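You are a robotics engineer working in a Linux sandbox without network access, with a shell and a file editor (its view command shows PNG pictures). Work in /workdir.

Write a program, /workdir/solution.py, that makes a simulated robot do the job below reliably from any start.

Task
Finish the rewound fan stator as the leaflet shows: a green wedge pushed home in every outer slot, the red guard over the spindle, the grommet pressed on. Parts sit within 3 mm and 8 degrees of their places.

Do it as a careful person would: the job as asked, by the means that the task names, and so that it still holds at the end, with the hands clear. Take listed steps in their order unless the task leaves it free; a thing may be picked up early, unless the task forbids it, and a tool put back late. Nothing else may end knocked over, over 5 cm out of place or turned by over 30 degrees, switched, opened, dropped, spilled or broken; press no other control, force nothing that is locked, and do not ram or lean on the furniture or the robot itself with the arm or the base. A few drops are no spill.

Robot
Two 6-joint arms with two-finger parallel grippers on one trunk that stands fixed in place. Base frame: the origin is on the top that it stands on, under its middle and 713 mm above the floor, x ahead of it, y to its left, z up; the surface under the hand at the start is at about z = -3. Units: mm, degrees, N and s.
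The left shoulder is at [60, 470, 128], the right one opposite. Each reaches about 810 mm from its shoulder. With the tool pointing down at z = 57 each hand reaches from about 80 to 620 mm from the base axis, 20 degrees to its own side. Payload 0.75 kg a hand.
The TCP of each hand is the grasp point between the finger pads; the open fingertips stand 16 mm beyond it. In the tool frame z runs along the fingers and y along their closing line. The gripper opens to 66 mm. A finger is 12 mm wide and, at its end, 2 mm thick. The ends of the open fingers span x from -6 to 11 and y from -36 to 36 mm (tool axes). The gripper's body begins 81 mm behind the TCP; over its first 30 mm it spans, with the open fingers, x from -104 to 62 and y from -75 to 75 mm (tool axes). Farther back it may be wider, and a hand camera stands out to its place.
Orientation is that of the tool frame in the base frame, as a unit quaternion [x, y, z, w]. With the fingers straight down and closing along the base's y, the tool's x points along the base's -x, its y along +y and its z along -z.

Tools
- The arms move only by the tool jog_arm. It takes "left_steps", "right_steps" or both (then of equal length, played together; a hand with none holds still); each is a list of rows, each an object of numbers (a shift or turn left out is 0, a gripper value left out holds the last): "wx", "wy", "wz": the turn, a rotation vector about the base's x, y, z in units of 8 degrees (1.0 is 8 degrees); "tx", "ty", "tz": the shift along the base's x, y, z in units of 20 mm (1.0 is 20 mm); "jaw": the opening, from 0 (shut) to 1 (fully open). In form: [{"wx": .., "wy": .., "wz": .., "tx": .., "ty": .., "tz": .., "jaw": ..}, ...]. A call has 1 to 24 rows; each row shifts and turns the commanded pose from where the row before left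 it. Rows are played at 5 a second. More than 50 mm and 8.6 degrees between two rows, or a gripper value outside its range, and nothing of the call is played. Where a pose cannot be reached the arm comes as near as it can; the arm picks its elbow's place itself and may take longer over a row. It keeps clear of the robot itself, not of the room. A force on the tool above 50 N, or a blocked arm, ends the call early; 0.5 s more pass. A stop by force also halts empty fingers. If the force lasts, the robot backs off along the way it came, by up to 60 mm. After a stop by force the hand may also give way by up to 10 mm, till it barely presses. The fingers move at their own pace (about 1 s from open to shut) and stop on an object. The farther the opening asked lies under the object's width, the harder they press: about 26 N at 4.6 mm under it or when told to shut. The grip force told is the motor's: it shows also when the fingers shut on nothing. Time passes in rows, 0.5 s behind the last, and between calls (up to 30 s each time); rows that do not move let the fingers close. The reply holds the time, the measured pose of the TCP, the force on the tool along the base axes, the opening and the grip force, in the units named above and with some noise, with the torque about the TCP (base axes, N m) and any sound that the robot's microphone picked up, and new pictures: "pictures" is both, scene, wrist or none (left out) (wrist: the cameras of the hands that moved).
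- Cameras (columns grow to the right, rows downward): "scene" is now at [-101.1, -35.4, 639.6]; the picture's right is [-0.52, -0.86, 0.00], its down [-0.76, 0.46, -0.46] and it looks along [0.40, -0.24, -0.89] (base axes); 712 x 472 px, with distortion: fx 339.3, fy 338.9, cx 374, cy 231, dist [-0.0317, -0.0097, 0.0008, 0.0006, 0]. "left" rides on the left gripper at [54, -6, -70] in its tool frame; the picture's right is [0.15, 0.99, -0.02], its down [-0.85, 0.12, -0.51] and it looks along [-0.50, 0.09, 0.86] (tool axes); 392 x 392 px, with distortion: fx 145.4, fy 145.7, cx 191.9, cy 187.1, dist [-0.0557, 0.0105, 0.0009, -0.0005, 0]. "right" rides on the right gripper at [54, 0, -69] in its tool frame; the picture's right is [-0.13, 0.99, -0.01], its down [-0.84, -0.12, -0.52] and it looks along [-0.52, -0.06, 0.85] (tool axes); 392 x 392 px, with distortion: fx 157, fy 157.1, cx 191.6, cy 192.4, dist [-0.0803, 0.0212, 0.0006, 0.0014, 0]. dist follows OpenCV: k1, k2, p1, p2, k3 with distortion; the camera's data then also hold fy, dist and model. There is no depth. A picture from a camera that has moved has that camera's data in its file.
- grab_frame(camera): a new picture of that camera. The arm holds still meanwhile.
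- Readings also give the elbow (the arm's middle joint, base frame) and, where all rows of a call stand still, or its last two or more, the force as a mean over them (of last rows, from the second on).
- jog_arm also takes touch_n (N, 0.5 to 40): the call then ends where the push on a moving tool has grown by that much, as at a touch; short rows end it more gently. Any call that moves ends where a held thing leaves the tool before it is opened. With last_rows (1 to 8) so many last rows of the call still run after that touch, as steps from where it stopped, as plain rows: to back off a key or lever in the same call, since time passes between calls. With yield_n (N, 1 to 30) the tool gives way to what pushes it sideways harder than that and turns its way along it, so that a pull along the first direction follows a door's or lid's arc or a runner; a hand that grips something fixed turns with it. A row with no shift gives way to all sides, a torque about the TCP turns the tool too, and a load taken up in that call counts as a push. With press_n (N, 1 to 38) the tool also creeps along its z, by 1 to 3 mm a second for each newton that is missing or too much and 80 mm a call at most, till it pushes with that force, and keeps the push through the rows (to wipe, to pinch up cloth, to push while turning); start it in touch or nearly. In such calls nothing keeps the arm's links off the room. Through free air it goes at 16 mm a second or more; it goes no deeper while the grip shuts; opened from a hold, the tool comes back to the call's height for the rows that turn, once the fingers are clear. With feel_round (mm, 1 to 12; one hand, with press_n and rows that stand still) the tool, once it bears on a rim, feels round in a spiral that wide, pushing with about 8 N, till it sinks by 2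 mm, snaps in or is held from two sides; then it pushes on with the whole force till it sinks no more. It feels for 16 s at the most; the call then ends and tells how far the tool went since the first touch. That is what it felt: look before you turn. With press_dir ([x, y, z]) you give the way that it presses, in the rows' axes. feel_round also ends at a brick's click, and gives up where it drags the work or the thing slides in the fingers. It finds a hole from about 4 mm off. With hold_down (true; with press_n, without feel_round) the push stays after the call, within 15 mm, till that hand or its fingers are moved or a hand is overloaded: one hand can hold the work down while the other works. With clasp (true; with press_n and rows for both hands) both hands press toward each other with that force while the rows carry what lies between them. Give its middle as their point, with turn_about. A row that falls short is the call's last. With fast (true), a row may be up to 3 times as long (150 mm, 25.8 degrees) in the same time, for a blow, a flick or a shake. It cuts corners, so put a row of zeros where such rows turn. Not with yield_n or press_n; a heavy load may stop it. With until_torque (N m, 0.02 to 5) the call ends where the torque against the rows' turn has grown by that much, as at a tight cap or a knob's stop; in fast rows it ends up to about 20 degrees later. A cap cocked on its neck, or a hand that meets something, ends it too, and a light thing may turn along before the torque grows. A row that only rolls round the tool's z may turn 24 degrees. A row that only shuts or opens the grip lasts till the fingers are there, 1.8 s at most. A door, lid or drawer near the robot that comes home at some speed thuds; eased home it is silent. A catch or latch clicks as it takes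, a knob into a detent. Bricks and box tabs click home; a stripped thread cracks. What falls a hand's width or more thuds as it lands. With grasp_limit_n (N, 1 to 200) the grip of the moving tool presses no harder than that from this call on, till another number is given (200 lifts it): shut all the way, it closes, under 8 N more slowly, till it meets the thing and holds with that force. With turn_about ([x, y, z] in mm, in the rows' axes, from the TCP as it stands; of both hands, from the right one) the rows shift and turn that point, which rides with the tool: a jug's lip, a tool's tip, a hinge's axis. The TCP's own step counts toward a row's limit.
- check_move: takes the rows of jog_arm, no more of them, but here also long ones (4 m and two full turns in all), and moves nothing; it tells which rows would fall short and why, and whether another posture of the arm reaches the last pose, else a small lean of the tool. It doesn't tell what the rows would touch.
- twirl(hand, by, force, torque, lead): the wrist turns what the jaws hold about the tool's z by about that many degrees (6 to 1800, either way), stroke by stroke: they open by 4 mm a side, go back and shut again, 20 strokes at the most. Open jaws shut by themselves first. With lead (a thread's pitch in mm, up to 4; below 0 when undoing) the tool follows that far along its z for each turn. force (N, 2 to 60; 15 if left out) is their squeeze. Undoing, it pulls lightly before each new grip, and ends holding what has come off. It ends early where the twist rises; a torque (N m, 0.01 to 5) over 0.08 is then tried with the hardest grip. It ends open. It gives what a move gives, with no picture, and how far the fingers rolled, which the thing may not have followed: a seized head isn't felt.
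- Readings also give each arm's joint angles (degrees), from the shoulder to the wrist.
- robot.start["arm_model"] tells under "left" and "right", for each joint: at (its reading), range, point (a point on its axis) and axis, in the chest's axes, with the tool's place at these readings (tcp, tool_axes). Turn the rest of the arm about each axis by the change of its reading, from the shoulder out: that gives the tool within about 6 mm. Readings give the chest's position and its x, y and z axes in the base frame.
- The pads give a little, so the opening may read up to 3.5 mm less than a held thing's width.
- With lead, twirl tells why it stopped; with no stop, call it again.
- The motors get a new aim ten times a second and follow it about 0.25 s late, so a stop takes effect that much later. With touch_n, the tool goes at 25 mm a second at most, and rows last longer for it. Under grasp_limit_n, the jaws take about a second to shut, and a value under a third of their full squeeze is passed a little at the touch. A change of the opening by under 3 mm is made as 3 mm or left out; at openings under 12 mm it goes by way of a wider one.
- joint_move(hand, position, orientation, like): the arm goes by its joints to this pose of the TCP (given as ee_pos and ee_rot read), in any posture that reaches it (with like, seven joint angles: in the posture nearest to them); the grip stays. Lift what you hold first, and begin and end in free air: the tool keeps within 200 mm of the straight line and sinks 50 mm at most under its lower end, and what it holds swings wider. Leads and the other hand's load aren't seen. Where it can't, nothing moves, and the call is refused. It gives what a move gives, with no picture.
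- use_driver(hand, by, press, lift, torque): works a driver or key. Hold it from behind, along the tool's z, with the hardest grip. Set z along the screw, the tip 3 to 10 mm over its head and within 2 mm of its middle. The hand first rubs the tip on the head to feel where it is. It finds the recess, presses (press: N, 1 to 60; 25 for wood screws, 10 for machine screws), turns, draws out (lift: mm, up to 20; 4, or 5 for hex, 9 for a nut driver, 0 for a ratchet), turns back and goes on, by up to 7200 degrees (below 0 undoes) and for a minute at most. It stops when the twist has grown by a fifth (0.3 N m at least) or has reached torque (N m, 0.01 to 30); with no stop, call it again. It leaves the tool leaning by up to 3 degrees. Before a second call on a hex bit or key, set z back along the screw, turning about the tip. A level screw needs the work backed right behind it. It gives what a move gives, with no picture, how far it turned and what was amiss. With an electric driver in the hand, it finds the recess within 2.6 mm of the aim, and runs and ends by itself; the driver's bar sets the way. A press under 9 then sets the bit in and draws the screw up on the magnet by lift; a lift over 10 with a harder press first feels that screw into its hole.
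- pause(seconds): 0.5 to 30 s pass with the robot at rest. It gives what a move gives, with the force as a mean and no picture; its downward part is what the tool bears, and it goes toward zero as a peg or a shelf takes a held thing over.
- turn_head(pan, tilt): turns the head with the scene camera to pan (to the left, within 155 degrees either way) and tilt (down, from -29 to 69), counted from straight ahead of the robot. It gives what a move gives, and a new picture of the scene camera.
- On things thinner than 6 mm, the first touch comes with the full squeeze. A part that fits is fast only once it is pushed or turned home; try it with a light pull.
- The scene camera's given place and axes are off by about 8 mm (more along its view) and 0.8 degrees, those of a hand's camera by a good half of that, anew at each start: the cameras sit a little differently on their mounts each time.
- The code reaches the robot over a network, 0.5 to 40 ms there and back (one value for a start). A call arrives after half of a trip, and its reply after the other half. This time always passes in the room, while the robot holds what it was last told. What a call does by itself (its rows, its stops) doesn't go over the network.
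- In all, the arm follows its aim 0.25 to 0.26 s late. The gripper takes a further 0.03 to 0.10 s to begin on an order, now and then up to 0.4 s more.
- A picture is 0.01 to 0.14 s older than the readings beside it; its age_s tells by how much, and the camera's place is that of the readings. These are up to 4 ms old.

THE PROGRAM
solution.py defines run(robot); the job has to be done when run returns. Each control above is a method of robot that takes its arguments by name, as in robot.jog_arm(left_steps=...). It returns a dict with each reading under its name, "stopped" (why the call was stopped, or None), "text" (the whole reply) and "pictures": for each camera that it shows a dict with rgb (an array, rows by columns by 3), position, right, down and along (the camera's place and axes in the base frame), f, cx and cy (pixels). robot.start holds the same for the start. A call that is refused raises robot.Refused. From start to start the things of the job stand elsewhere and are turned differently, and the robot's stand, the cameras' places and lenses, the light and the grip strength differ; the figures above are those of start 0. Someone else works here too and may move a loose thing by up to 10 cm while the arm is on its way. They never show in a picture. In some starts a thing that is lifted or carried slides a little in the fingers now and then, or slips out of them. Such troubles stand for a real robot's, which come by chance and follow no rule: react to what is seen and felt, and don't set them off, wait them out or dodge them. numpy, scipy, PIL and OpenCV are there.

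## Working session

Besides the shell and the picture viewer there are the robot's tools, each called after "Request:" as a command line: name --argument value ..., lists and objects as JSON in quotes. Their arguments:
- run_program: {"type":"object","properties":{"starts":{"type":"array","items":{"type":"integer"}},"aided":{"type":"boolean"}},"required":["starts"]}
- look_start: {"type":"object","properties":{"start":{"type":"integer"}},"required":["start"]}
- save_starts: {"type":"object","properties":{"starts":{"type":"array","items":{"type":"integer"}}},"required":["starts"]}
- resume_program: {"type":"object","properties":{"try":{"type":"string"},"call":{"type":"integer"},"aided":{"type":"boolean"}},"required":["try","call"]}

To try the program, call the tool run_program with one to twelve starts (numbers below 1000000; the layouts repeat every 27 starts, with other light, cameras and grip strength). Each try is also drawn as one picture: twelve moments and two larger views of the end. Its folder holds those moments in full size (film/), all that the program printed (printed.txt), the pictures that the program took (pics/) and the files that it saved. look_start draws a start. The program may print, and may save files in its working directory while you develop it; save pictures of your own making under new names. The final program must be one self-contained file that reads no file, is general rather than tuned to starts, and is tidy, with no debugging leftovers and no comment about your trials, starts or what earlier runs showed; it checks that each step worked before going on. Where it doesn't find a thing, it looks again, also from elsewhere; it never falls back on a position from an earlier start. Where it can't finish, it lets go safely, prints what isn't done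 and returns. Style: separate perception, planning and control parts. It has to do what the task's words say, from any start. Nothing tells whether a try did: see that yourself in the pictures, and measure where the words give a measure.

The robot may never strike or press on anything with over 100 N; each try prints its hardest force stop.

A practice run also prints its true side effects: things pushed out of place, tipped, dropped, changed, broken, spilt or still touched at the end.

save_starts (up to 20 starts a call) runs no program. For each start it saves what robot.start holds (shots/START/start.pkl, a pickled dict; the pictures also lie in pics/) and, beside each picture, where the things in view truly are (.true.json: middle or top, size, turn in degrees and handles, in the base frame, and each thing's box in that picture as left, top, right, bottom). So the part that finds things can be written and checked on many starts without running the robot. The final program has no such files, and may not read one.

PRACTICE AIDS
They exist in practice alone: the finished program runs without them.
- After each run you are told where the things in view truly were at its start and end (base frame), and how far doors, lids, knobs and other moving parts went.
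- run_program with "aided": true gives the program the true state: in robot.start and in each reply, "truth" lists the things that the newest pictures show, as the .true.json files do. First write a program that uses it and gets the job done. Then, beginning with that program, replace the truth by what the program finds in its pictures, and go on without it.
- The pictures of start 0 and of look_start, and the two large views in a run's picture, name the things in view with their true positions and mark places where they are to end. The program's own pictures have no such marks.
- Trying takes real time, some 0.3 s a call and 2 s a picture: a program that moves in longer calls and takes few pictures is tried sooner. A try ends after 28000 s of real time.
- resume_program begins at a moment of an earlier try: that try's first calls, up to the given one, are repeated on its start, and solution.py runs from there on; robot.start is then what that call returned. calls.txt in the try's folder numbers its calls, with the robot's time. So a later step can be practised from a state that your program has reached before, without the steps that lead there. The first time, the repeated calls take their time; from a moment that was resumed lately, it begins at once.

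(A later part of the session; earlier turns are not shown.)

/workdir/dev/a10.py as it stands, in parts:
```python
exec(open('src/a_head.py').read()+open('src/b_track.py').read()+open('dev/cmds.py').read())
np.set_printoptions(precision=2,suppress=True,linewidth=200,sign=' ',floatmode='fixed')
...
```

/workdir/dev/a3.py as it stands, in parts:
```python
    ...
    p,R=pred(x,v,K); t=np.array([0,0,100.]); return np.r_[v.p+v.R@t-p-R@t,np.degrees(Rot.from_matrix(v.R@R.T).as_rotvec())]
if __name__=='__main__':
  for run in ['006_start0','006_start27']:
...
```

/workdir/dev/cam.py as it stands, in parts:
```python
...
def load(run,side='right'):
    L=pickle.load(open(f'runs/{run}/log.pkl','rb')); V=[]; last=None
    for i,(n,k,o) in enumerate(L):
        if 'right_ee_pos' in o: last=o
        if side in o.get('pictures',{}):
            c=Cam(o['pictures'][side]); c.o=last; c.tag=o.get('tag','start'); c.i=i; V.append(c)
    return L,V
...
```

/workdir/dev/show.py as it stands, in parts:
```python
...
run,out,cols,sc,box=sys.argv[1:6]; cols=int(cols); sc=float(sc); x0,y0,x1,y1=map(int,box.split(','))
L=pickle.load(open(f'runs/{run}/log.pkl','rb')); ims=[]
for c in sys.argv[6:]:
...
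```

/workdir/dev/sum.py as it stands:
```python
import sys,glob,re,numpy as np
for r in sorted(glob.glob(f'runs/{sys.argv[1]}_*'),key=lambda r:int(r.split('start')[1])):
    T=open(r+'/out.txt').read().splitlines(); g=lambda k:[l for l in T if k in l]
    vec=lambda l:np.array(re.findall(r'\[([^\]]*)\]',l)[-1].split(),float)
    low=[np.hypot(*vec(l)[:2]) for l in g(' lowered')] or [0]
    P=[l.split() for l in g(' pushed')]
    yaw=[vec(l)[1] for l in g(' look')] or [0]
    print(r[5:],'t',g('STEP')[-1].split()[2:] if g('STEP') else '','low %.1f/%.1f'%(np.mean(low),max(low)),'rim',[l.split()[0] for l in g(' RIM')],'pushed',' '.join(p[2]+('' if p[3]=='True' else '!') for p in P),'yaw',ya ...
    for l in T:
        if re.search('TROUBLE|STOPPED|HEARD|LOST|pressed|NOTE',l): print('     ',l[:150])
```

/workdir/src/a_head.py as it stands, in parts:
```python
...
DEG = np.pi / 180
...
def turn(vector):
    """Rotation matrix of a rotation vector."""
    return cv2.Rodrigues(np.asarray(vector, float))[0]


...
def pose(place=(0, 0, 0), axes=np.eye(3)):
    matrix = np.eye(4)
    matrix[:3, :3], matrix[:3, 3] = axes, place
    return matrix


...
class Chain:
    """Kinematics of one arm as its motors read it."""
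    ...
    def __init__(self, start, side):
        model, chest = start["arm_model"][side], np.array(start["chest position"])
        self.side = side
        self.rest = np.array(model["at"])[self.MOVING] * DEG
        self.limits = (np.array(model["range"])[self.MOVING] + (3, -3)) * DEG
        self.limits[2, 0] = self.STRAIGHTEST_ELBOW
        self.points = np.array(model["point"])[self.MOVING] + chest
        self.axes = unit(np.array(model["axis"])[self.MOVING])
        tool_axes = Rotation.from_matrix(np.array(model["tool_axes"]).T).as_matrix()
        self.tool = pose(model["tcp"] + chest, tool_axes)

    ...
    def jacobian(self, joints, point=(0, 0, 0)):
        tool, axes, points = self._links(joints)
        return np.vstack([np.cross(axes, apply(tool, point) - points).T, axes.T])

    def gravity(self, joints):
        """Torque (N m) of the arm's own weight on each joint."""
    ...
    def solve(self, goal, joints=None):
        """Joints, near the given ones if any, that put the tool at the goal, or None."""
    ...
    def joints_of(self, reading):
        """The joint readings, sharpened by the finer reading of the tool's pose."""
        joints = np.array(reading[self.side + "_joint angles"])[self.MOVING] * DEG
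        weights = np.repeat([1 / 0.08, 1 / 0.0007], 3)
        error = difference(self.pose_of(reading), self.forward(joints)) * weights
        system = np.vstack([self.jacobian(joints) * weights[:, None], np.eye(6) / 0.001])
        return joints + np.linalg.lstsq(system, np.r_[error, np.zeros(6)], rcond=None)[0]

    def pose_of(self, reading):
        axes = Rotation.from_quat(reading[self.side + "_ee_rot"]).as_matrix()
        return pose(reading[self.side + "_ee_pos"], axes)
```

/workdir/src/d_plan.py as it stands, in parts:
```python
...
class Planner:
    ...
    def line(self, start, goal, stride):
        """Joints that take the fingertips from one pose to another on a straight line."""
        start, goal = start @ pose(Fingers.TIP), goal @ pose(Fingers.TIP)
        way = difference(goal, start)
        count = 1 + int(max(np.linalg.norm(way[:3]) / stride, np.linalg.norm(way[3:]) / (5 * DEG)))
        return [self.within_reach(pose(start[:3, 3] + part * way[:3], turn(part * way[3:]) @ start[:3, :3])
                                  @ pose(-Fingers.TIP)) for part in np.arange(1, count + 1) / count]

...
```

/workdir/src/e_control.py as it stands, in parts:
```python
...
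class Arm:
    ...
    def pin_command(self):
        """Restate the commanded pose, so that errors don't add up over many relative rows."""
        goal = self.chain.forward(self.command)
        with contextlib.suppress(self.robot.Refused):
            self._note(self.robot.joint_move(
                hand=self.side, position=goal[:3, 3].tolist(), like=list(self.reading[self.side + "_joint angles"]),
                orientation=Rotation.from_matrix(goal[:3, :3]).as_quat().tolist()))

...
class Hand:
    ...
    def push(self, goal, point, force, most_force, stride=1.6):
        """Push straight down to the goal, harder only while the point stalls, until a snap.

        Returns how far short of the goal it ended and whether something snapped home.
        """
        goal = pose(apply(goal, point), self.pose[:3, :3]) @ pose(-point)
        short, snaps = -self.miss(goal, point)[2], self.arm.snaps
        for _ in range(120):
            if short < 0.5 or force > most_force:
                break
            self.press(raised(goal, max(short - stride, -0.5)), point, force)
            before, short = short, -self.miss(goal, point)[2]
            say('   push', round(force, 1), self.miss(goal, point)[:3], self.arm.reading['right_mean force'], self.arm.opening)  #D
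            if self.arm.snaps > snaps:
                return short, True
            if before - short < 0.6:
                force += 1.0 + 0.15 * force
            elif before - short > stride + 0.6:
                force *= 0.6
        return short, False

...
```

Request:
run_program --starts '[0,2,4,5,7,9,17,26]' --aided true

```text
start 0: the program ran to its end; ended at 962 s after 495 calls; force stops 0; side effects: none; picture: runs/017_start0/film.png
truly, at the start (base frame, mm): red guard disc middle [307.0, 82.0, 14.0], turned -140.0 degrees; black rubber grommet middle [335.0, -384.0, 13.0], turned -68.0 degrees; green slot wedge middle [254.0, -68.0, 23.0], turned -82.0 degrees; green slot wedge middle [250.0, -35.0, 23.0], turned 96.0 degrees; green slot wedge middle [245.0, -1.0, 23.0], turned 98.0 degrees; green slot wedge middle [297.0, -63.0, 23.0], turned -82.0 degrees; green slot wedge middle [292.0, -29.0, 23.0], turned 96.0 degrees; green slot wedge middle [293.0, 22.0, 23.0], turned 96.0 degrees; rewound fan stator middle [290.0, -169.0, 61.0], turned -82.0 degrees; stator leaflet middle [491.0, -137.0, 125.0], turned -82.0 degrees; wedging board middle [290.0, -169.0, 17.0], turned -82.0 degrees
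truly, at the end (base frame, mm): red guard disc middle [290.0, -169.0, 63.0], turned 8.0 degrees; black rubber grommet middle [290.0, -169.0, 106.0], turned -39.0 degrees; green slot wedge middle [231.0, -160.0, 52.0], turned -9.0 degrees; green slot wedge middle [253.0, -215.0, 52.0], turned 52.0 degrees; green slot wedge middle [281.0, -228.0, 51.0], turned 82.0 degrees; green slot wedge middle [243.0, -132.0, 51.0], turned -38.0 degrees; green slot wedge middle [235.0, -191.0, 51.0], turned -158.0 degrees; green slot wedge middle [268.0, -114.0, 51.0], turned 111.0 degrees; green slot wedge middle [327.0, -122.0, 51.0], turned -128.0 degrees; green slot wedge middle [345.0, -147.0, 50.0], turned -158.0 degrees; green slot wedge middle [336.0, -206.0, 50.0], turned 141.0 degrees; green slot wedge middle [349.0, -178.0, 50.0], turned -8.0 degrees; rewound fan stator middle [290.0, -169.0, 61.0], turned -83.0 degrees; wedging board middle [289.0, -169.0, 17.0], turned -82.0 degrees; stator leaflet middle [491.0, -137.0, 125.0], turned -82.0 degrees; red side cutters middle [692.0, -77.0, 7.0], turned 53.0 degrees
truly, parts that move: red side cutters handle turns from 0 (shut) to 38 (open) degrees: -0 at the start, -0 to -0 on the way, -0 at the end; orange side cutters handle turns from 0 (shut) to 38 (open) degrees: -0 at the start, -0 to -0 on the way, -0 at the end
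[-0.5, -0.3, 0.5, 0.5, 1.1, -0.2, -1.3, 0.4, 1.5, 0.2, 1.8, 1.0]

start 2: the program ran to its end; ended at 945 s after 486 calls; force stops 0; side effects: none; picture: runs/017_start2/film.png
truly, at the start (base frame, mm): red guard disc middle [291.0, 150.0, 12.0], turned -152.0 degrees; black rubber grommet middle [332.0, -332.0, 11.0], turned -81.0 degrees; green slot wedge middle [265.0, -15.0, 20.0], turned 99.0 degrees; green slot wedge middle [260.0, 18.0, 20.0], turned 105.0 degrees; green slot wedge middle [249.0, 67.0, 20.0], turned -56.0 degrees; green slot wedge middle [307.0, -24.0, 20.0], turned -116.0 degrees; green slot wedge middle [301.0, 25.0, 20.0], turned 99.0 degrees; green slot wedge middle [299.0, 76.0, 20.0], turned 96.0 degrees; green slot wedge middle [286.0, -235.0, 20.0], turned 116.0 degrees; green slot wedge middle [324.0, -243.0, 20.0], turned -89.0 degrees; green slot wedge middle [322.0, -274.0, 20.0], turned -48.0 degrees; green slot wedge middle [339.0, -211.0, 20.0], turned 99.0 degrees; green slot wedge middle [344.0, -244.0, 20.0], turned -73.0 degrees; rewound fan stator middle [302.0, -113.0, 58.0], turned -81.0 degrees; wedging board middle [302.0, -113.0, 15.0], turned -81.0 degrees; stator leaflet middle [503.0, -76.0, 128.0], turned -81.0 degrees
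truly, at the end (base frame, mm): red guard disc middle [302.0, -112.0, 60.0], turned -4.0 degrees; black rubber grommet middle [302.0, -113.0, 102.0], turned -52.0 degrees; green slot wedge middle [248.0, -135.0, 48.0], turned -158.0 degrees; green slot wedge middle [294.0, -170.0, 48.0], turned 82.0 degrees; green slot wedge middle [337.0, -67.0, 48.0], turned -128.0 degrees; green slot wedge middle [266.0, -159.0, 48.0], turned -128.0 degrees; green slot wedge middle [280.0, -59.0, 48.0], turned -68.0 degrees; green slot wedge middle [356.0, -91.0, 48.0], turned -157.0 degrees; green slot wedge middle [359.0, -121.0, 49.0], turned -8.0 degrees; green slot wedge middle [244.0, -105.0, 48.0], turned 172.0 degrees; green slot wedge middle [256.0, -77.0, 48.0], turned -38.0 degrees; rewound fan stator middle [302.0, -113.0, 58.0], turned -83.0 degrees; wedging board middle [302.0, -112.0, 15.0], turned -81.0 degrees; stator leaflet middle [503.0, -76.0, 128.0], turned -81.0 degrees
[1.1, 0.6, 1.9, 2.0, 1.0, 0.1, 1.7, 1.9, 1.5, 1.6, 2.7, 5.6]

start 4: the program ran to its end; ended at 901 s after 433 calls; force stops 0; side effects: stator wedge is still touched; picture: runs/017_start4/film.png
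truly, at the start (base frame, mm): red guard disc middle [322.0, 30.0, 10.0], turned 60.0 degrees; black rubber grommet middle [212.0, -416.0, 9.0], turned -132.0 degrees; green slot wedge middle [264.0, -85.0, 18.0], turned 78.0 degrees; green slot wedge middle [266.0, -52.0, 18.0], turned 92.0 degrees; green slot wedge middle [309.0, -55.0, 18.0], turned 86.0 degrees; green slot wedge middle [311.0, -22.0, 18.0], turned 86.0 degrees; green slot wedge middle [249.0, -293.0, 18.0], turned -103.0 degrees; green slot wedge middle [229.0, -336.0, 18.0], turned -115.0 degrees; green slot wedge middle [275.0, -294.0, 18.0], turned -125.0 degrees; rewound fan stator middle [278.0, -190.0, 56.0], turned -94.0 degrees; stator leaflet middle [481.0, -200.0, 122.0], turned -94.0 degrees; wedging board middle [278.0, -190.0, 13.0], turned -94.0 degrees
truly, at the end (base frame, mm): red guard disc middle [322.0, 30.0, 10.0], turned 60.0 degrees; black rubber grommet middle [212.0, -416.0, 9.0], turned -132.0 degrees; green slot wedge middle [264.0, -85.0, 18.0], turned 78.0 degrees; green slot wedge middle [324.0, -151.0, 93.0], turned 40.0 degrees; green slot wedge middle [249.0, -293.0, 18.0], turned -102.0 degrees; green slot wedge middle [333.0, -210.0, 47.0], turned -20.0 degrees; green slot wedge middle [316.0, -235.0, 46.0], turned -49.0 degrees; green slot wedge middle [323.0, -152.0, 45.0], turned 40.0 degrees; green slot wedge middle [336.0, -180.0, 47.0], turned -170.0 degrees; green slot wedge middle [288.0, -248.0, 47.0], turned 100.0 degrees; rewound fan stator middle [278.0, -190.0, 56.0], turned -95.0 degrees; wedging board middle [277.0, -190.0, 13.0], turned -94.0 degrees; stator leaflet middle [481.0, -200.0, 122.0], turned -94.0 degrees; work cloth middle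 [651.0, 6.0, -6.0], its own corners [[400.0, 423.0, -5.0], [390.0, -392.0, -6.0], [871.0, -366.0, -7.0], [915.0, 369.0, -5.0]], 100% lying open
Setback: stopped in row 6 (right hand): the held thing left the tool; the commanded pose is now the measured one
Setback: a wedge doesn't enter its slot
Setback: a wedge doesn't enter its slot
Setback: a wedge doesn't enter its slot

start 5: the program ran to its end; ended at 841 s after 428 calls; force stops 0; side effects: none; picture: runs/017_start5/film.png
truly, at the start (base frame, mm): red guard disc middle [179.0, 99.0, 8.0], turned -68.0 degrees; black rubber grommet middle [257.0, -338.0, 7.0], turned -36.0 degrees; green slot wedge middle [177.0, -13.0, 16.0], turned 81.0 degrees; green slot wedge middle [157.0, 1.0, 16.0], turned 97.0 degrees; green slot wedge middle [167.0, 35.0, 16.0], turned 89.0 degrees; green slot wedge middle [200.0, 6.0, 16.0], turned 96.0 degrees; green slot wedge middle [211.0, 30.0, 16.0], turned -86.0 degrees; green slot wedge middle [173.0, -246.0, 16.0], turned 97.0 degrees; green slot wedge middle [208.0, -277.0, 16.0], turned -78.0 degrees; green slot wedge middle [216.0, -293.0, 16.0], turned 108.0 degrees; green slot wedge middle [215.0, -239.0, 16.0], turned 86.0 degrees; green slot wedge middle [234.0, -271.0, 16.0], turned -84.0 degrees; green slot wedge middle [256.0, -308.0, 16.0], turned -98.0 degrees; stator leaflet middle [397.0, -106.0, 116.0], turned -83.0 degrees; rewound fan stator middle [196.0, -135.0, 55.0], turned -83.0 degrees
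truly, at the end (base frame, mm): red guard disc middle [196.0, -136.0, 57.0], turned -87.0 degrees; black rubber grommet middle [195.0, -136.0, 99.0], turned -37.0 degrees; green slot wedge middle [174.0, -80.0, 45.0], turned 111.0 degrees; green slot wedge middle [186.0, -195.0, 44.0], turned 80.0 degrees; green slot wedge middle [137.0, -126.0, 44.0], turned 170.0 degrees; green slot wedge middle [158.0, -182.0, 44.0], turned -129.0 degrees; green slot wedge middle [149.0, -98.0, 45.0], turned -40.0 degrees; green slot wedge middle [251.0, -115.0, 45.0], turned -159.0 degrees; green slot wedge middle [254.0, -145.0, 45.0], turned -8.0 degrees; green slot wedge middle [233.0, -89.0, 45.0], turned -129.0 degrees; green slot wedge middle [140.0, -157.0, 44.0], turned 21.0 degrees; rewound fan stator middle [195.0, -136.0, 55.0], turned -84.0 degrees; wedging board middle [196.0, -135.0, 11.0], turned -83.0 degrees; stator leaflet middle [397.0, -106.0, 116.0], turned -83.0 degrees; ball bearing middle [637.0, 218.0, 53.0], turned -83.0 degrees; part wound stator middle [637.0, 216.0, 48.0], turned -83.0 degrees
[-0.0, -1.2, 1.0, 1.7, 1.1, 0.7, 1.4, 2.2, 0.8, 0.2, 0.7, 1.0]

start 7: the program ran to its end; ended at 1211 s after 597 calls; force stops 0; side effects: stator wedge is still touched; picture: runs/017_start7/film.png
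truly, at the start (base frame, mm): red guard disc middle [290.0, 93.0, 13.0], turned -77.0 degrees; black rubber grommet middle [303.0, -362.0, 12.0], turned -52.0 degrees; green slot wedge middle [325.0, 1.0, 21.0], turned -78.0 degrees; green slot wedge middle [316.0, 43.0, 21.0], turned 86.0 degrees; green slot wedge middle [268.0, -255.0, 21.0], turned 95.0 degrees; green slot wedge middle [339.0, -234.0, 21.0], turned -59.0 degrees; green slot wedge middle [317.0, -329.0, 21.0], turned 102.0 degrees; rewound fan stator middle [297.0, -140.0, 58.0], turned -87.0 degrees; wedging board middle [297.0, -140.0, 16.0], turned -87.0 degrees; stator leaflet middle [485.0, -169.0, 124.0], turned -85.0 degrees
truly, at the end (base frame, mm): red guard disc middle [291.0, 93.0, 13.0], turned -77.0 degrees; black rubber grommet middle [303.0, -363.0, 12.0], turned -52.0 degrees; green slot wedge middle [346.0, -109.0, 49.0], turned -148.0 degrees; green slot wedge middle [295.0, -82.0, 49.0], turned -88.0 degrees; green slot wedge middle [266.0, -92.0, 49.0], turned 122.0 degrees; green slot wedge middle [348.0, -167.0, 48.0], turned 153.0 degrees; green slot wedge middle [246.0, -113.0, 47.0], turned -25.0 degrees; green slot wedge middle [355.0, -138.0, 49.0], turned 3.0 degrees; green slot wedge middle [248.0, -121.0, 88.0], turned 153.0 degrees; green slot wedge middle [328.0, -189.0, 48.0], turned 123.0 degrees; rewound fan stator middle [297.0, -140.0, 58.0], turned -73.0 degrees; wedging board middle [298.0, -141.0, 16.0], turned -87.0 degrees; stator leaflet middle [485.0, -169.0, 124.0], turned -85.0 degrees
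Setback: a wedge has missed its slot
Setback: a wedge doesn't enter its slot
Setback: a wedge doesn't enter its slot
Setback: a wedge doesn't enter its slot

start 9: the program ran to its end; ended at 945 s after 494 calls; force stops 0; side effects: none; picture: runs/017_start9/film.png
truly, at the start (base frame, mm): red guard disc middle [269.0, 131.0, 13.0], turned -119.0 degrees; black rubber grommet middle [216.0, -342.0, 12.0], turned -166.0 degrees; green slot wedge middle [244.0, 60.0, 21.0], turned 81.0 degrees; green slot wedge middle [179.0, -223.0, 21.0], turned -74.0 degrees; green slot wedge middle [200.0, -265.0, 21.0], turned -98.0 degrees; green slot wedge middle [223.0, -302.0, 21.0], turned 81.0 degrees; green slot wedge middle [229.0, -216.0, 21.0], turned 92.0 degrees; green slot wedge middle [228.0, -257.0, 21.0], turned -81.0 degrees; green slot wedge middle [265.0, -288.0, 21.0], turned 110.0 degrees; stator leaflet middle [425.0, -122.0, 127.0], turned -90.0 degrees; rewound fan stator middle [221.0, -127.0, 59.0], turned -90.0 degrees; wedging board middle [221.0, -127.0, 16.0], turned -90.0 degrees; emery paper middle [669.0, -157.0, -2.0], its own corners [[697.0, -110.0, -3.0], [620.0, -181.0, -1.0], [641.0, -204.0, 0.0], [719.0, -133.0, -3.0]], 100% lying open; red side cutters handle middle [640.0, -115.0, 5.0], turned to -0.0 degrees (shut 0.0, open 38.0); red side cutters middle [632.0, -90.0, 5.0], turned 45.0 degrees; orange side cutters handle middle [719.0, -182.0, 4.0], turned to 0.0 degrees (shut 0.0, open 38.0)
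truly, at the end (base frame, mm): red guard disc middle [221.0, -127.0, 61.0], turned -135.0 degrees; black rubber grommet middle [221.0, -128.0, 103.0], turned -136.0 degrees; green slot wedge middle [206.0, -71.0, 49.0], turned -77.0 degrees; green slot wedge middle [180.0, -86.0, 49.0], turned 134.0 degrees; green slot wedge middle [205.0, -184.0, 49.0], turned 74.0 degrees; green slot wedge middle [179.0, -169.0, 49.0], turned 44.0 degrees; green slot wedge middle [164.0, -112.0, 50.0], turned 164.0 degrees; green slot wedge middle [278.0, -113.0, 50.0], turned 14.0 degrees; green slot wedge middle [164.0, -142.0, 48.0], turned 14.0 degrees; green slot wedge middle [235.0, -185.0, 49.0], turned 105.0 degrees; green slot wedge middle [263.0, -87.0, 48.0], turned -136.0 degrees; green slot wedge middle [278.0, -144.0, 48.0], turned -15.0 degrees; green slot wedge middle [262.0, -170.0, 48.0], turned 135.0 degrees; rewound fan stator middle [221.0, -128.0, 59.0], turned -91.0 degrees; wedging board middle [221.0, -128.0, 16.0], turned -90.0 degrees; stator leaflet middle [425.0, -122.0, 127.0], turned -90.0 degrees
truly, parts that move: red side cutters handle turns from 0 (shut) to 38 (open) degrees: -0 at the start, -0 to -0 on the way, -0 at the end; orange side cutters handle turns from 0 (shut) to 38 (open) degrees: 0 at the start, 0 to 0 on the way, 0 at the end
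[0.3, -0.1, -0.1, 1.6, 0.2, -1.2, 0.5, 1.1, 2.3, -0.2, 1.6, 1.3]

start 17: the program ran to its end; ended at 1015 s after 479 calls; force stops 0; side effects: none; picture: runs/017_start17/film.png
truly, at the start (base frame, mm): red guard disc middle [164.0, 144.0, 9.0], turned 2.0 degrees; black rubber grommet middle [261.0, -306.0, 8.0], turned 33.0 degrees; green slot wedge middle [208.0, -15.0, 17.0], turned -64.0 degrees; green slot wedge middle [197.0, 41.0, 17.0], turned -78.0 degrees; green slot wedge middle [192.0, 88.0, 17.0], turned 101.0 degrees; green slot wedge middle [256.0, 31.0, 17.0], turned 98.0 degrees; green slot wedge middle [237.0, 50.0, 17.0], turned -73.0 degrees; green slot wedge middle [221.0, 105.0, 17.0], turned -62.0 degrees; green slot wedge middle [248.0, -189.0, 17.0], turned -77.0 degrees; green slot wedge middle [237.0, -220.0, 17.0], turned -57.0 degrees; green slot wedge middle [257.0, -271.0, 17.0], turned -90.0 degrees; green slot wedge middle [268.0, -187.0, 17.0], turned -72.0 degrees; green slot wedge middle [295.0, -212.0, 17.0], turned -84.0 degrees; green slot wedge middle [291.0, -259.0, 17.0], turned -44.0 degrees; stator leaflet middle [444.0, -37.0, 122.0], turned -78.0 degrees; rewound fan stator middle [246.0, -85.0, 54.0], turned -78.0 degrees
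truly, at the end (base frame, mm): red guard disc middle [164.0, 143.0, 9.0], turned 2.0 degrees; black rubber grommet middle [260.0, -307.0, 8.0], turned 33.0 degrees; green slot wedge middle [192.0, -107.0, 44.0], turned 22.0 degrees; green slot wedge middle [200.0, -50.0, 44.0], turned -38.0 degrees; green slot wedge middle [281.0, -40.0, 44.0], turned -127.0 degrees; green slot wedge middle [253.0, 101.0, 2.0], turned 25.0 degrees; green slot wedge middle [188.0, -77.0, 44.0], turned -9.0 degrees; green slot wedge middle [208.0, 124.0, 2.0], turned -152.0 degrees; green slot wedge middle [224.0, -32.0, 44.0], turned -68.0 degrees; green slot wedge middle [302.0, -94.0, 44.0], turned -7.0 degrees; green slot wedge middle [266.0, -139.0, 44.0], turned -68.0 degrees; green slot wedge middle [298.0, -64.0, 44.0], turned 23.0 degrees; green slot wedge middle [253.0, -29.0, 44.0], turned -98.0 degrees; green slot wedge middle [290.0, -121.0, 44.0], turned -40.0 degrees; rewound fan stator middle [245.0, -85.0, 54.0], turned -83.0 degrees; stator leaflet middle [444.0, -37.0, 122.0], turned -78.0 degrees
Setback: stopped in row 3 (right hand): the held thing left the tool; the commanded pose is now the measured one
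Setback: the fingers didn't close on the wedge's faces
Setback: no wedge stands where it can be taken
Setback: no wedge stands where it can be taken

start 26: the program ran to its end; ended at 871 s after 416 calls; force stops 0; side effects: none; picture: runs/017_start26/film.png
truly, at the start (base frame, mm): red guard disc middle [233.0, 165.0, 17.0], turned -56.0 degrees; black rubber grommet middle [218.0, -316.0, 16.0], turned -172.0 degrees; green slot wedge middle [207.0, -18.0, 26.0], turned 92.0 degrees; green slot wedge middle [206.0, -220.0, 26.0], turned 93.0 degrees; green slot wedge middle [207.0, -255.0, 26.0], turned 100.0 degrees; green slot wedge middle [209.0, -291.0, 26.0], turned -89.0 degrees; green slot wedge middle [250.0, -218.0, 26.0], turned -83.0 degrees; green slot wedge middle [251.0, -253.0, 26.0], turned -80.0 degrees; green slot wedge middle [228.0, -289.0, 26.0], turned 63.0 degrees; stator leaflet middle [426.0, -96.0, 125.0], turned -87.0 degrees; rewound fan stator middle [223.0, -111.0, 65.0], turned -87.0 degrees; wedging board middle [223.0, -111.0, 20.0], turned -87.0 degrees; work cloth middle [571.0, 129.0, 0.0], its own corners [[272.0, 513.0, 1.0], [358.0, -298.0, 0.0], [833.0, -214.0, 0.0], [790.0, 521.0, 1.0]], 100% lying open
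truly, at the end (base frame, mm): red guard disc middle [223.0, -110.0, 67.0], turned -75.0 degrees; black rubber grommet middle [224.0, -110.0, 112.0], turned 159.0 degrees; green slot wedge middle [269.0, -152.0, 55.0], turned 138.0 degrees; green slot wedge middle [165.0, -129.0, 54.0], turned 17.0 degrees; green slot wedge middle [182.0, -155.0, 55.0], turned -133.0 degrees; green slot wedge middle [210.0, -170.0, 54.0], turned 77.0 degrees; green slot wedge middle [163.0, -97.0, 55.0], turned -13.0 degrees; green slot wedge middle [284.0, -123.0, 55.0], turned -13.0 degrees; green slot wedge middle [205.0, -51.0, 56.0], turned 108.0 degrees; green slot wedge middle [237.0, -50.0, 54.0], turned 77.0 degrees; green slot wedge middle [282.0, -92.0, 55.0], turned 18.0 degrees; green slot wedge middle [178.0, -68.0, 55.0], turned -43.0 degrees; green slot wedge middle [265.0, -65.0, 55.0], turned 47.0 degrees; green slot wedge middle [242.0, -169.0, 54.0], turned 108.0 degrees; rewound fan stator middle [224.0, -110.0, 65.0], turned -87.0 degrees; wedging board middle [223.0, -110.0, 20.0], turned -87.0 degrees
[0.0, 0.4, 0.8, 0.6, 1.3, -0.2, 2.2, 1.7, 1.2, 1.2, 2.2, 1.0]
```

```bash
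cd /workdir; python dev/sum.py 017
```

```text
017_start0 t ['grommet', '879.6'] low 0.9/2.3 rim [] pushed -0.6 0.6 0.2 -0.4 1.3 1.1 1.7 0.8 1.8 0.6 1.9 0.9 -0.6! -0.2 yaw -1.26
017_start2 t ['grommet', '868.7'] low 0.7/1.3 rim [] pushed 0.3 1.1 2.1 -0.7 -0.3 -0.7 0.0 -0.0 1.1 0.0 0.9 0.7 -0.1! 0.1 yaw -1.79
017_start4 t ['4', '762.2'] low 1.3/2.4 rim ['197', '204', '212', '222', '230', '239', '266', '281', '291', '308', '320', '337', '363', '380', '387', '404', '415', '432'] pushed 1.3 0.6 2.1 1.5 yaw -0.46
      158 STOPPED stopped in row 6 (right hand): the held thing left the tool; the commanded pose is now the measured one
      158 TROUBLE stopped in row 6 (right hand): the held thing left the tool; the commanded pose is now the measured one
      240 TROUBLE a wedge doesn't enter its slot
      338 TROUBLE a wedge doesn't enter its slot
      433 TROUBLE a wedge doesn't enter its slot
017_start5 t ['grommet', '769.2'] low 0.6/1.6 rim [] pushed 1.3 0.1 2.2 1.6 1.0 0.8 2.0 1.7 0.9 1.2 0.7 1.1 -0.4! 0.2 yaw -0.95
017_start7 t ['7', '1054.8'] low 2.2/5.2 rim ['324', '341', '359', '371', '387', '403', '426', '434', '441', '458', '476', '492', '516', '532', '548', '564', '580', '596'] pushed 1.4 1.5 1.8 1.6 0.8 1.4 1.1! 1.5 yaw 14.82
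      232  pressed 0.2 True
      285  pressed -2.8 False
      291 TROUBLE a wedge has missed its slot
      404 TROUBLE a wedge doesn't enter its slot
      493 TROUBLE a wedge doesn't enter its slot
      597 TROUBLE a wedge doesn't enter its slot
017_start9 t ['grommet', '867.3'] low 0.6/1.5 rim [] pushed -0.5 -0.2 -0.9 3.0 0.2 0.8 0.5 0.8 1.2 -0.2 0.8 0.1 -0.5! -0.1 yaw -0.87
017_start17 t ['10', '1015.3'] low 0.8/1.5 rim ['183', '191'] pushed -0.5 2.5! 3.6! -0.6 -0.1 0.3 1.1 1.2 0.0 0.5 yaw -5.92
      107  pressed -2.5 True
      158  pressed -0.6 True
      226 STOPPED stopped in row 3 (right hand): the held thing left the tool; the commanded pose is now the measured one
      226 TROUBLE stopped in row 3 (right hand): the held thing left the tool; the commanded pose is now the measured one
      286 TROUBLE the fingers didn't close on the wedge's faces
      463 TROUBLE no wedge stands where it can be taken
      479 TROUBLE no wedge stands where it can be taken
017_start26 t ['grommet', '801.4'] low 0.6/1.3 rim [] pushed 2.2 1.6 0.7 1.0 0.7 0.8 2.4 1.4 0.8 0.3 1.5 1.0 -0.2! 0.2 yaw 0.02
      64  pressed -2.6 False
```

```bash
cd /workdir && cat > dev/seg.sh <<'E'
#!/bin/bash
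# seg.sh run from to [exclude]
awk -v a=$2 -v b=$3 '$1>=a && $1<=b' runs/$1/out.txt | grep -v "${4:-follow\|shift\|cloud\| look\| aim\|route}" | sed 's/  */ /g' | cut -c1-${5:-125}
E
chmod +x dev/seg.sh; dev/seg.sh 017_start17 60 290 "follow\|shift\|cloud\| look\| aim\|route\| push \|best\|guard\|grommet"; cat > dev/tr.py <<'E'
import sys,pickle
L=pickle.load(open(f'runs/{sys.argv[1]}/log.pkl','rb'))
for i in range(int(sys.argv[2]),min(len(L),int(sys.argv[3])+1)):
    o=L[i][2]
    T=[(t['centre'],t['yaw'],t['tilt']) for t in o.get('truth') or [] if 'green' in t['name'] and t['tilt']>2]
    if T: print(i,o['right_ee_pos'],o['right_opening'],T)
E
python dev/tr.py 017_start17 0 232
```

```text
61 held 0.94 [ 3.23 -0.95 45.29] [-0.82 0.11 0.03 -0.77 -1.06 -0.04] 1.2
67 lowered [ 0.56 -0.18 -0.64]
90 pushed 2.5 False
93 seated 1 0.98 4.4
93 STEP 1 202.7
107 pressed -2.5 True
108 seated 1 0.94 0.6
108 STEP 2 230.8
109 hover 0.99 [129.37 -37.63 0.85] [-0.05 -0.2 -0. 0.01 0.02 4.12]
115 shut 1.2 31.1 [ 0. 0.77 -0.39]
117 held 0.95 [ 2.86 0. 43.32] [-0.22 0.18 -0.6 -0.69 1.26 -0.01] 1.2
120 held 0.88 [ 2.65 0.18 42.72] [-0.2 -0.45 -0.02 0.29 -0.31 0. ] 1.2
121 lowered [-0.31 -0.18 0.85]
139 pushed 3.6 False
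142 seated 2 0.98 1.7
142 STEP 2 292.1
158 pressed -0.6 True
159 seated 2 0.0 -0.0
159 STEP 3 322.8
160 hover 0.98 [103.68 -0.11 0.76] [ 0.42 -0.45 -0. 0.02 0.01 6.74]
171 shut 1.2 30.7 [-0.22 -3.12 1.26]
173 held 0.97 [ 5.15 -0. 41.64] [-0.11 -0.23 0.03 0.36 -0.99 -0. ] 1.2
176 held 0.84 [ 5.04 -0.23 41.67] [-0.67 -0.6 -0.2 0.95 -0.53 0. ] 1.2
178 lowered [-0.97 -0.98 -5.55]
183 RIM 0 [-1.75 -1.66 -3.46]
185 held 0.88 [ 5.04 -0.23 41.67] [-1.04 -0.42 -0.19 0.81 -1.21 -0. ] 1.2
187 lowered [-1.12 0.93 -2.18]
191 RIM 0 [-2.25 0.07 -0.88]
193 held 0.81 [ 5.04 -0.23 41.67] [-0.52 -0.46 -0.15 0.79 -0.41 0. ] 1.2
197 lowered [-0.15 0.43 -1.26]
216 pushed -0.6 True
219 seated 3 0.97 -0.5
219 STEP 4 428.5
220 hover 0.98 [-110.82 35.01 0.9 ] [ 0.19 -0.2 -0. 0.02 0.02 -6.06]
225 shut 1.2 31.4 [-0.09 -0.86 -2.83]
226 STOPPED stopped in row 3 (right hand): the held thing left the tool; the commanded pose is now the measured one
226 TROUBLE stopped in row 3 (right hand): the held thing left the tool; the commanded pose is now the measured one
241 STEP 4 497.8
242 hover 0.99 [-181.48 -15.66 0.4 ] [ 0.46 0.37 0. 0.01 -0. 1.84]
246 shut 1.2 30.5 [ 0.02 -0.67 0.79]
248 held 0.97 [ 3.66 0. 42.16] [ 0.33 -0.28 -0.02 0.35 0.43 0. ] 1.2
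252 held 0.87 [ 3.99 -0.28 42.14] [-0.93 -0.14 -0.02 0.01 -1.53 -0.01] 1.2
254 lowered [-0.7 0.41 -0.95]
274 pushed -0.1 True
277 seated 4 0.97 -1.1
277 STEP 5 575.6
278 hover 0.99 [-191.55 16.24 0.5 ] [ 0.08 -0.19 0. 0.01 0.04 6.56]
283 shut 0.0 21.4 [-2.36 -3.49 -5.3 ]
286 TROUBLE the fingers didn't close on the wedge's faces
86 [296.9, -116.5, 78.0] 1.2 [([272.0, -137.0, 43.0], -63.0, 3)]
87 [297.0, -116.7, 77.9] 1.2 [([272.0, -137.0, 43.0], -63.0, 3)]
88 [297.1, -116.8, 77.7] 1.2 [([272.0, -137.0, 43.0], -63.0, 3)]
89 [297.1, -117.1, 77.2] 1.2 [([273.0, -137.0, 43.0], -63.0, 3), ([295.0, -117.0, 46.0], -34.0, 3)]
90 [297.5, -117.8, 76.7] 1.2 [([272.0, -137.0, 43.0], -64.0, 4), ([295.0, -118.0, 46.0], -34.0, 3)]
91 [297.4, -117.6, 77.4] 1.2 [([272.0, -137.0, 43.0], -63.0, 3), ([295.0, -118.0, 47.0], -34.0, 3)]
104 [297.5, -122.3, 79.2] 1.6 [([273.0, -137.0, 43.0], -63.0, 3), ([295.0, -117.0, 47.0], -34.0, 3)]
105 [297.5, -122.6, 79.1] 1.6 [([273.0, -137.0, 43.0], -63.0, 4), ([295.0, -117.0, 47.0], -34.0, 3)]
106 [297.7, -122.6, 78.9] 1.6 [([273.0, -137.0, 43.0], -63.0, 4), ([295.0, -117.0, 46.0], -34.0, 3)]
107 [296.9, -124.4, 74.1] 2.0 [([272.0, -138.0, 42.0], -64.0, 4), ([295.0, -118.0, 42.0], -33.0, 4)]
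120 [303.4, -85.9, 99.9] 1.2 [([304.0, -86.0, 71.0], -1.0, 3)]
134 [303.3, -86.6, 77.0] 1.2 [([304.0, -86.0, 49.0], 0.0, 3), ([296.0, -114.0, 43.0], -32.0, 3)]
135 [303.6, -86.7, 76.8] 1.2 [([304.0, -86.0, 48.0], 0.0, 3), ([296.0, -114.0, 43.0], -33.0, 3)]
136 [303.6, -87.5, 76.2] 1.2 [([304.0, -87.0, 48.0], -1.0, 3), ([274.0, -136.0, 44.0], -62.0, 3), ([295.0, -115.0, 43.0], -34.0, 3)]
137 [303.6, -87.6, 76.0] 1.2 [([304.0, -87.0, 47.0], -1.0, 3), ([273.0, -136.0, 44.0], -62.0, 3), ([295.0, -115.0, 43.0], -34.0, 3)]
138 [303.7, -88.0, 75.0] 1.2 [([304.0, -87.0, 47.0], -1.0, 3), ([273.0, -136.0, 44.0], -62.0, 3), ([295.0, -115.0, 42.0], -34.0, 4)]
139 [303.8, -88.1, 74.9] 1.2 [([304.0, -88.0, 47.0], -1.0, 3), ([273.0, -136.0, 44.0], -62.0, 3), ([295.0, -115.0, 42.0], -34.0, 4)]
140 [303.4, -87.8, 76.9] 1.2 [([304.0, -87.0, 48.0], -1.0, 3)]
151 [307.5, -88.2, 79.7] 1.6 [([296.0, -115.0, 43.0], -34.0, 3)]
152 [308.0, -88.1, 79.2] 1.6 [([304.0, -87.0, 47.0], -1.0, 3), ([274.0, -136.0, 44.0], -61.0, 3), ([296.0, -115.0, 43.0], -34.0, 4)]
153 [308.3, -88.2, 79.2] 1.6 [([304.0, -87.0, 47.0], -1.0, 3), ([274.0, -136.0, 44.0], -61.0, 3), ([296.0, -115.0, 42.0], -34.0, 4)]
154 [308.4, -88.6, 79.1] 1.6 [([304.0, -87.0, 47.0], -1.0, 3), ([274.0, -136.0, 44.0], -62.0, 3), ([296.0, -115.0, 42.0], -34.0, 4)]
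155 [308.3, -89.3, 79.2] 1.6 [([304.0, -88.0, 47.0], -1.0, 3), ([273.0, -136.0, 44.0], -62.0, 3), ([295.0, -116.0, 42.0], -35.0, 4)]
156 [308.1, -89.7, 79.2] 1.2 [([304.0, -88.0, 47.0], -1.0, 3), ([273.0, -136.0, 44.0], -63.0, 3), ([295.0, -116.0, 42.0], -35.0, 4)]
157 [308.2, -89.8, 78.8] 1.2 [([304.0, -88.0, 46.0], -1.0, 3), ([273.0, -136.0, 44.0], -63.0, 3), ([295.0, -116.0, 42.0], -35.0, 4)]
158 [307.7, -90.3, 76.1] 1.2 [([304.0, -89.0, 43.0], -2.0, 3), ([272.0, -136.0, 43.0], -63.0, 3), ([295.0, -116.0, 42.0], -35.0, 3)]
179 [295.3, -55.3, 95.8] 1.2 [([290.0, -121.0, 44.0], -42.0, 3)]
180 [295.3, -55.3, 95.8] 1.2 [([290.0, -121.0, 44.0], -42.0, 3)]
181 [295.3, -55.2, 95.8] 1.2 [([291.0, -121.0, 44.0], -42.0, 3)]
182 [295.3, -55.2, 94.7] 1.2 [([303.0, -94.0, 43.0], -8.0, 3), ([266.0, -138.0, 46.0], -70.0, 4), ([291.0, -121.0, 44.0], -42.0, 4)]
183 [295.2, -55.2, 94.6] 1.2 [([303.0, -94.0, 43.0], -8.0, 3), ([267.0, -138.0, 46.0], -70.0, 4), ([291.0, -121.0, 44.0], -42.0, 4)]
212 [298.7, -62.7, 75.1] 1.2 [([303.0, -94.0, 43.0], -8.0, 3), ([266.0, -138.0, 45.0], -69.0, 3), ([291.0, -121.0, 44.0], -42.0, 4)]
213 [298.9, -62.6, 74.8] 1.2 [([303.0, -94.0, 43.0], -8.0, 3), ([267.0, -138.0, 46.0], -69.0, 3), ([291.0, -121.0, 44.0], -41.0, 4)]
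214 [298.8, -62.6, 74.5] 1.2 [([303.0, -94.0, 43.0], -8.0, 3), ([267.0, -138.0, 46.0], -69.0, 4), ([291.0, -121.0, 44.0], -41.0, 4)]
215 [298.8, -62.8, 72.0] 1.2 [([303.0, -94.0, 43.0], -8.0, 3), ([267.0, -138.0, 46.0], -70.0, 4), ([291.0, -121.0, 44.0], -42.0, 4)]
216 [298.6, -63.3, 69.9] 1.2 [([303.0, -95.0, 43.0], -9.0, 3), ([266.0, -139.0, 45.0], -70.0, 3), ([290.0, -121.0, 44.0], -42.0, 4)]
226 [259.6, 28.1, 54.7] 0.0 [([253.0, 48.0, 2.0], -178.0, 90)]
227 [260.9, 31.3, 94.1] 0.0 [([253.0, 48.0, 2.0], -178.0, 90)]
228 [260.8, 30.2, 92.5] 0.0 [([253.0, 48.0, 2.0], -178.0, 90)]
229 [257.7, -84.9, 218.1] 66.0 [([253.0, 48.0, 2.0], -178.0, 90)]
230 [249.0, -113.5, 176.9] 66.0 [([253.0, 48.0, 2.0], -178.0, 90)]
231 [297.7, -216.6, 171.2] 66.0 [([253.0, 48.0, 2.0], -178.0, 90)]
232 [294.5, -229.4, 109.8] 66.0 [([253.0, 48.0, 2.0], -178.0, 90)]
```

```bash
cd /workdir && dev/seg.sh 017_start17 160 171 "cloud"; echo; dev/seg.sh 017_start17 219 225 "cloud"; echo; dev/seg.sh 017_start17 277 283 "cloud"; cat > dev/rows.py <<'E'
import pickle,numpy as np,sys
L=pickle.load(open(f'runs/{sys.argv[1]}/log.pkl','rb'))
for i in range(int(sys.argv[2]),int(sys.argv[3])+1):
    n,k,o=L[i]; rows=k.get('right_steps',[])
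    extra=[l for l in o['text'].splitlines() if not l.startswith(('time','left','right_','chest','head','right joints'))]
    print(i,o['time_s'],o['stack'][-2:][0],len(rows),np.round([sum(r.get(a,0) for r in rows)*20 for a in('tx','ty','tz')],1),o['right_ee_pos'],o['right_joint angles'],o['right_opening'],extra or '')
E
python dev/rows.py 017_start17 278 283; python dev/rows.py 017_start17 221 226
```

```text
160 follow [-0. 1. 1. 0. -1. -0.] [-0.13 0.41 -0.58 0.01 0.64 -0.29]
160 look (109, 151) [249.66 -87.61 1.68] [-0.01 0.47] [-77.9 1.01]
160 hover 0.98 [103.68 -0.11 0.76] [ 0.42 -0.45 -0. 0.02 0.01 6.74]
161 follow [-0. 0. 0. 0. -1. -1.] [-0.01 0.04 0.07 -0.2 0.02 -0.05]
161 aim 0.87
162 shift [ 0.47 0. -0. -1.12 0. 0.68] [ 0.5 -0.01 0.11 -1.08 -0.35 0.4 ]
162 aim 1.3
163 shift [0. 0. 0. 0. 0.33 0.4 ] [ 0.06 0.01 -0.02 -0.06 0.04 0.53]
163 aim 1.35
164 shift [-0.57 0. -0. 0.92 0.33 -0.96] [-0.14 -0.05 0.03 0.75 0.08 -0.53]
164 aim 2.21
165 shift [-0.34 0. 0. 0. 0.3 0. ] [-0.11 -0. 0. 0.07 -0. 0.06]
165 aim 1.75
166 shift [-0.26 0. 0. 0. 0.3 0. ] [ 0.01 -0. 0. -0.02 -0. 0.15]
166 aim 1.77
167 shift [-0.26 0. 0. 0. 0.3 -0.51] [-0.02 -0. 0. -0.01 0. -0.01]
167 aim 1.64
168 shift [-0.24 0. -0. 0. 0.3 -0.49] [-0.13 0.05 -0.04 -0.06 0.03 -0.1 ]
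168 aim 0.94
171 shut 1.2 30.7 [-0.22 -3.12 1.26]

219 follow [-0. -0. -1. 0. 1. -0.] [-0.01 0.15 -0.33 0.02 0.03 0. ]
219 look (117, 117) [249.55 -87.56 1.7 ] [-0.14 0.51] [-77.92 -7.1 ]
219 seated 3 0.97 -0.5
219 STEP 4 428.5
219 best 6.033629031109035 2.355559111102122 [72.71 33.09 76.87 -2.41 75.04 47.02] 9 [ 0.1 0.03 -0.99]
219 best 0.19137484705385596 11.653108413229667 [67.44 42.28 60.14 1.94 78.27 54.82] 12 [ 0. 0. -1.]
219 route 18.1 93
220 follow [-0. 0. 1. 0. -1. -0.] [ 0.08 -0.1 0.21 0.04 -0.3 0.17]
220 look (175, 175) [249.48 -87.52 1.68] [-0.18 0.58] [-77.91 -7.46]
220 hover 0.98 [-110.82 35.01 0.9 ] [ 0.19 -0.2 -0. 0.02 0.02 -6.06]
221 follow [ 0. 0. 1. 0. -1. 1.] [ 0.04 0. -0.29 -0.11 0.05 0.5 ]
221 aim 0.94
222 shift [ 0. 0. -0. -0. -0.3 0.41] [-0.01 -0.04 0.05 -0.04 -0.48 0.58]
222 aim 0.71
225 shut 1.2 31.4 [-0.09 -0.86 -2.83]

277 follow [ 0. -0. -1. -0. 1. 0.] [ 0.04 0.23 -0.6 0.02 0.48 0.01]
277 look (102, 104) [249.02 -87.78 1.43] [-0.29 0.57] [-77.83 -8.13]
277 seated 4 0.97 -1.1
277 STEP 5 575.6
277 best 7.022306702802345 2.9521164327271228 [73.9 35.4 73.25 -4.94 79.55 49.26] 12 [ 0.17 0.04 -0.98]
277 best 1.167249279170677 16.357589641006463 [ 73.2 57.35 31.72 3.8 89.29 -129.36] 12 [-0.05 -0.01 -1. ]
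277 route 17.3 92
278 follow [-0. -0. 1. -0. -1. -0.] [-0. 0.25 -0.08 0.19 0.06 0.31]
278 look (63, 68) [249.1 -87.81 1.42] [-0.28 0.57] [-77.83 -8.13]
278 hover 0.99 [-191.55 16.24 0.5 ] [ 0.08 -0.19 0. 0.01 0.04 6.56]
279 follow [-0. -0. 1. 0. -1. -1.] [-0.02 0.27 0.63 -0.17 -0.33 -0.04]
279 aim 1.07
280 shift [ 0.18 0. 0. -0.71 0. 0.58] [ 0.21 -0.03 -0.06 -0.79 -0.01 0.46]
280 aim 0.8
283 shut 0.0 21.4 [-2.36 -3.49 -5.3 ]
278 580.6 follow 16 [-62.4 142.2 -20.2] [218.7, 99.0, 69.5] [73.2, 57.9, 0.0, 26.0, 3.6, 94.2, -129.5] 12.4 
279 583.4 follow 11 [  0.1   1.4 -15.9] [218.1, 100.9, 57.6] [73.1, 56.7, 0.0, 30.6, 4.2, 90.1, -136.1] 12.4 
280 584.8 shift 4 [ 0.1 -0.  -6.2] [218.7, 100.9, 58.1] [73.3, 56.7, 0.0, 30.5, 3.4, 90.0, -135.6] 12.4 
281 587.7 shift 12 [ -0.4  -2.6 -25.8] [218.4, 99.7, 42.5] [73.3, 58.3, 0.0, 30.4, 3.4, 90.0, -135.6] 12.4 
282 588.7 relax 2 [ 0.6  2.  10.9] [219.7, 101.6, 49.6] [73.2, 58.3, 0.0, 29.1, 3.5, 90.6, -135.6] 12.4 
283 590.2 set_jaws 4 [0. 0. 0.] [220.4, 101.9, 50.6] [73.2, 58.1, 0.0, 29.3, 3.5, 90.2, -135.6] 0.0 
221 437.2 follow 10 [  0.2   0.4 -16.2] [259.4, 27.4, 50.4] [67.4, 41.5, 0.0, 60.6, 2.1, 78.1, 60.3] 12.4 
222 438.5 shift 4 [ 1.1  2.7 12.2] [260.2, 28.7, 50.5] [67.4, 41.5, 0.0, 60.7, 2.1, 77.6, 60.9] 12.4 
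223 440.5 shift 7 [ -0.7  -2.3 -16.2] [259.7, 28.3, 48.6] [67.4, 41.5, 0.0, 60.9, 2.2, 77.4, 60.9] 12.4 
224 441.4 relax 2 [ 0.3  1.6 14.4] [259.6, 28.2, 48.6] [67.4, 41.5, 0.0, 60.9, 2.2, 77.5, 60.9] 12.4 
225 443.0 set_jaws 4 [0. 0. 0.] [259.6, 28.2, 48.6] [67.4, 41.5, 0.0, 60.9, 2.2, 77.5, 60.9] 1.2 
226 444.3 follow 11 [ 0.1  0.6 29.3] [259.6, 28.1, 54.7] [67.4, 41.4, 0.0, 60.0, 2.1, 78.8, 60.9] 0.0 ['stopped in row 3 (right hand): the held thing left the tool; the commanded pose is now the measured one']
```

```bash
cd /workdir && cat > dev/drift.py <<'E'
import pickle,sys
exec(open('src/a_head.py').read())
np.set_printoptions(precision=2,suppress=True,linewidth=200,legacy="1.25")
K=np.array([43.0, 265.0, 227.0, 78.0, 37.0, 10.4])
def load(run):
    L=pickle.load(open(f'runs/{run}/log.pkl','rb')); ch=Chain(L[0][2],'right'); C=ch.pose_of(L[0][2]); D=[]; since=0
    for i,(n,k,o) in enumerate(L):
        if 'right_ee_pos' not in o: continue
        q=ch.joints_of(o); since+=1
        if n=='joint_move' and k['hand']=='right': C=pose(k['position'],Rotation.from_quat(k['orientation']).as_matrix()); since=0
        for r in k.get('right_steps',[]):
            v=np.array([r.get(a,0) for a in('tx','ty','tz','wx','wy','wz')]); C=pose(C[:3,3]+20*v[:3],turn(v[3:]*8*DEG)@C[:3,:3])
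        if o.get('stopped'): C=ch.pose_of(o); since=0
        c=ch.solve(C,q)
        if c is None: continue
        J=ch.jacobian(q); F=np.r_[np.array(o.get('right_mean force',o['right_wrist_force']))*1e-3,o['right_ft_torque']]
        D.append(dict(i=i,q=q,c=c,tau=-J.T@F,g=ch.gravity(q),since=since,J=J,name=o.get('stack',['',''])[-2:][0],o=o,k=k))
    return D
if __name__=='__main__':
    D=load(sys.argv[1]); A=lambda n:np.array([d[n] for d in D]); e=A('c')-A('q'); m=A('since')<8; R=[]
    for j in range(6):
        X=np.c_[e[:,j],A('g')[:,j],np.ones(len(D))]; b=np.linalg.lstsq(X[m],A('tau')[m,j],rcond=None)[0]; r=(A('tau')[:,j]-X@b)/K[j]/DEG; print(j,b,r[m].std(),r.std()); R.append(r)
    im=np.full((720,1500,3),255,np.uint8); x=A('i')*1480//A('i').max()
    for xx in x[A('since')==0]: cv2.line(im,(xx,0),(xx,720),(0,200,0))
    for t in range(0,A('i').max(),50): cv2.putText(im,str(t),(t*1480//A('i').max(),715),0,.4,(0,0,0))
    for j in range(6):
        cv2.line(im,(0,60+120*j),(1500,60+120*j),(180,180,180)); cv2.polylines(im,[np.c_[x,60+120*j-R[j]*80].astype(np.int32)],False,(200,0,0))
    cv2.imwrite('/tmp/a.png',im)
E
python dev/drift.py 017_start17
```

```text
0 [ 8.96  0.   -0.03] 0.19976779309155268 0.2814893197199972
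1 [48.53  0.22 -0.19] 0.306054924481732 0.5269095531061967
2 [266.27   1.2   -3.17] 0.4192410344494721 0.6220342228528821
3 [ 2.56  1.05 -0.  ] 0.07215549943909705 0.07145564333760153
4 [-117.76   10.63    0.14] 1.8336795736853633 2.2293648073906245
5 [   2.32 -263.6     0.  ] 0.15511019213005783 0.1520973579161783
```

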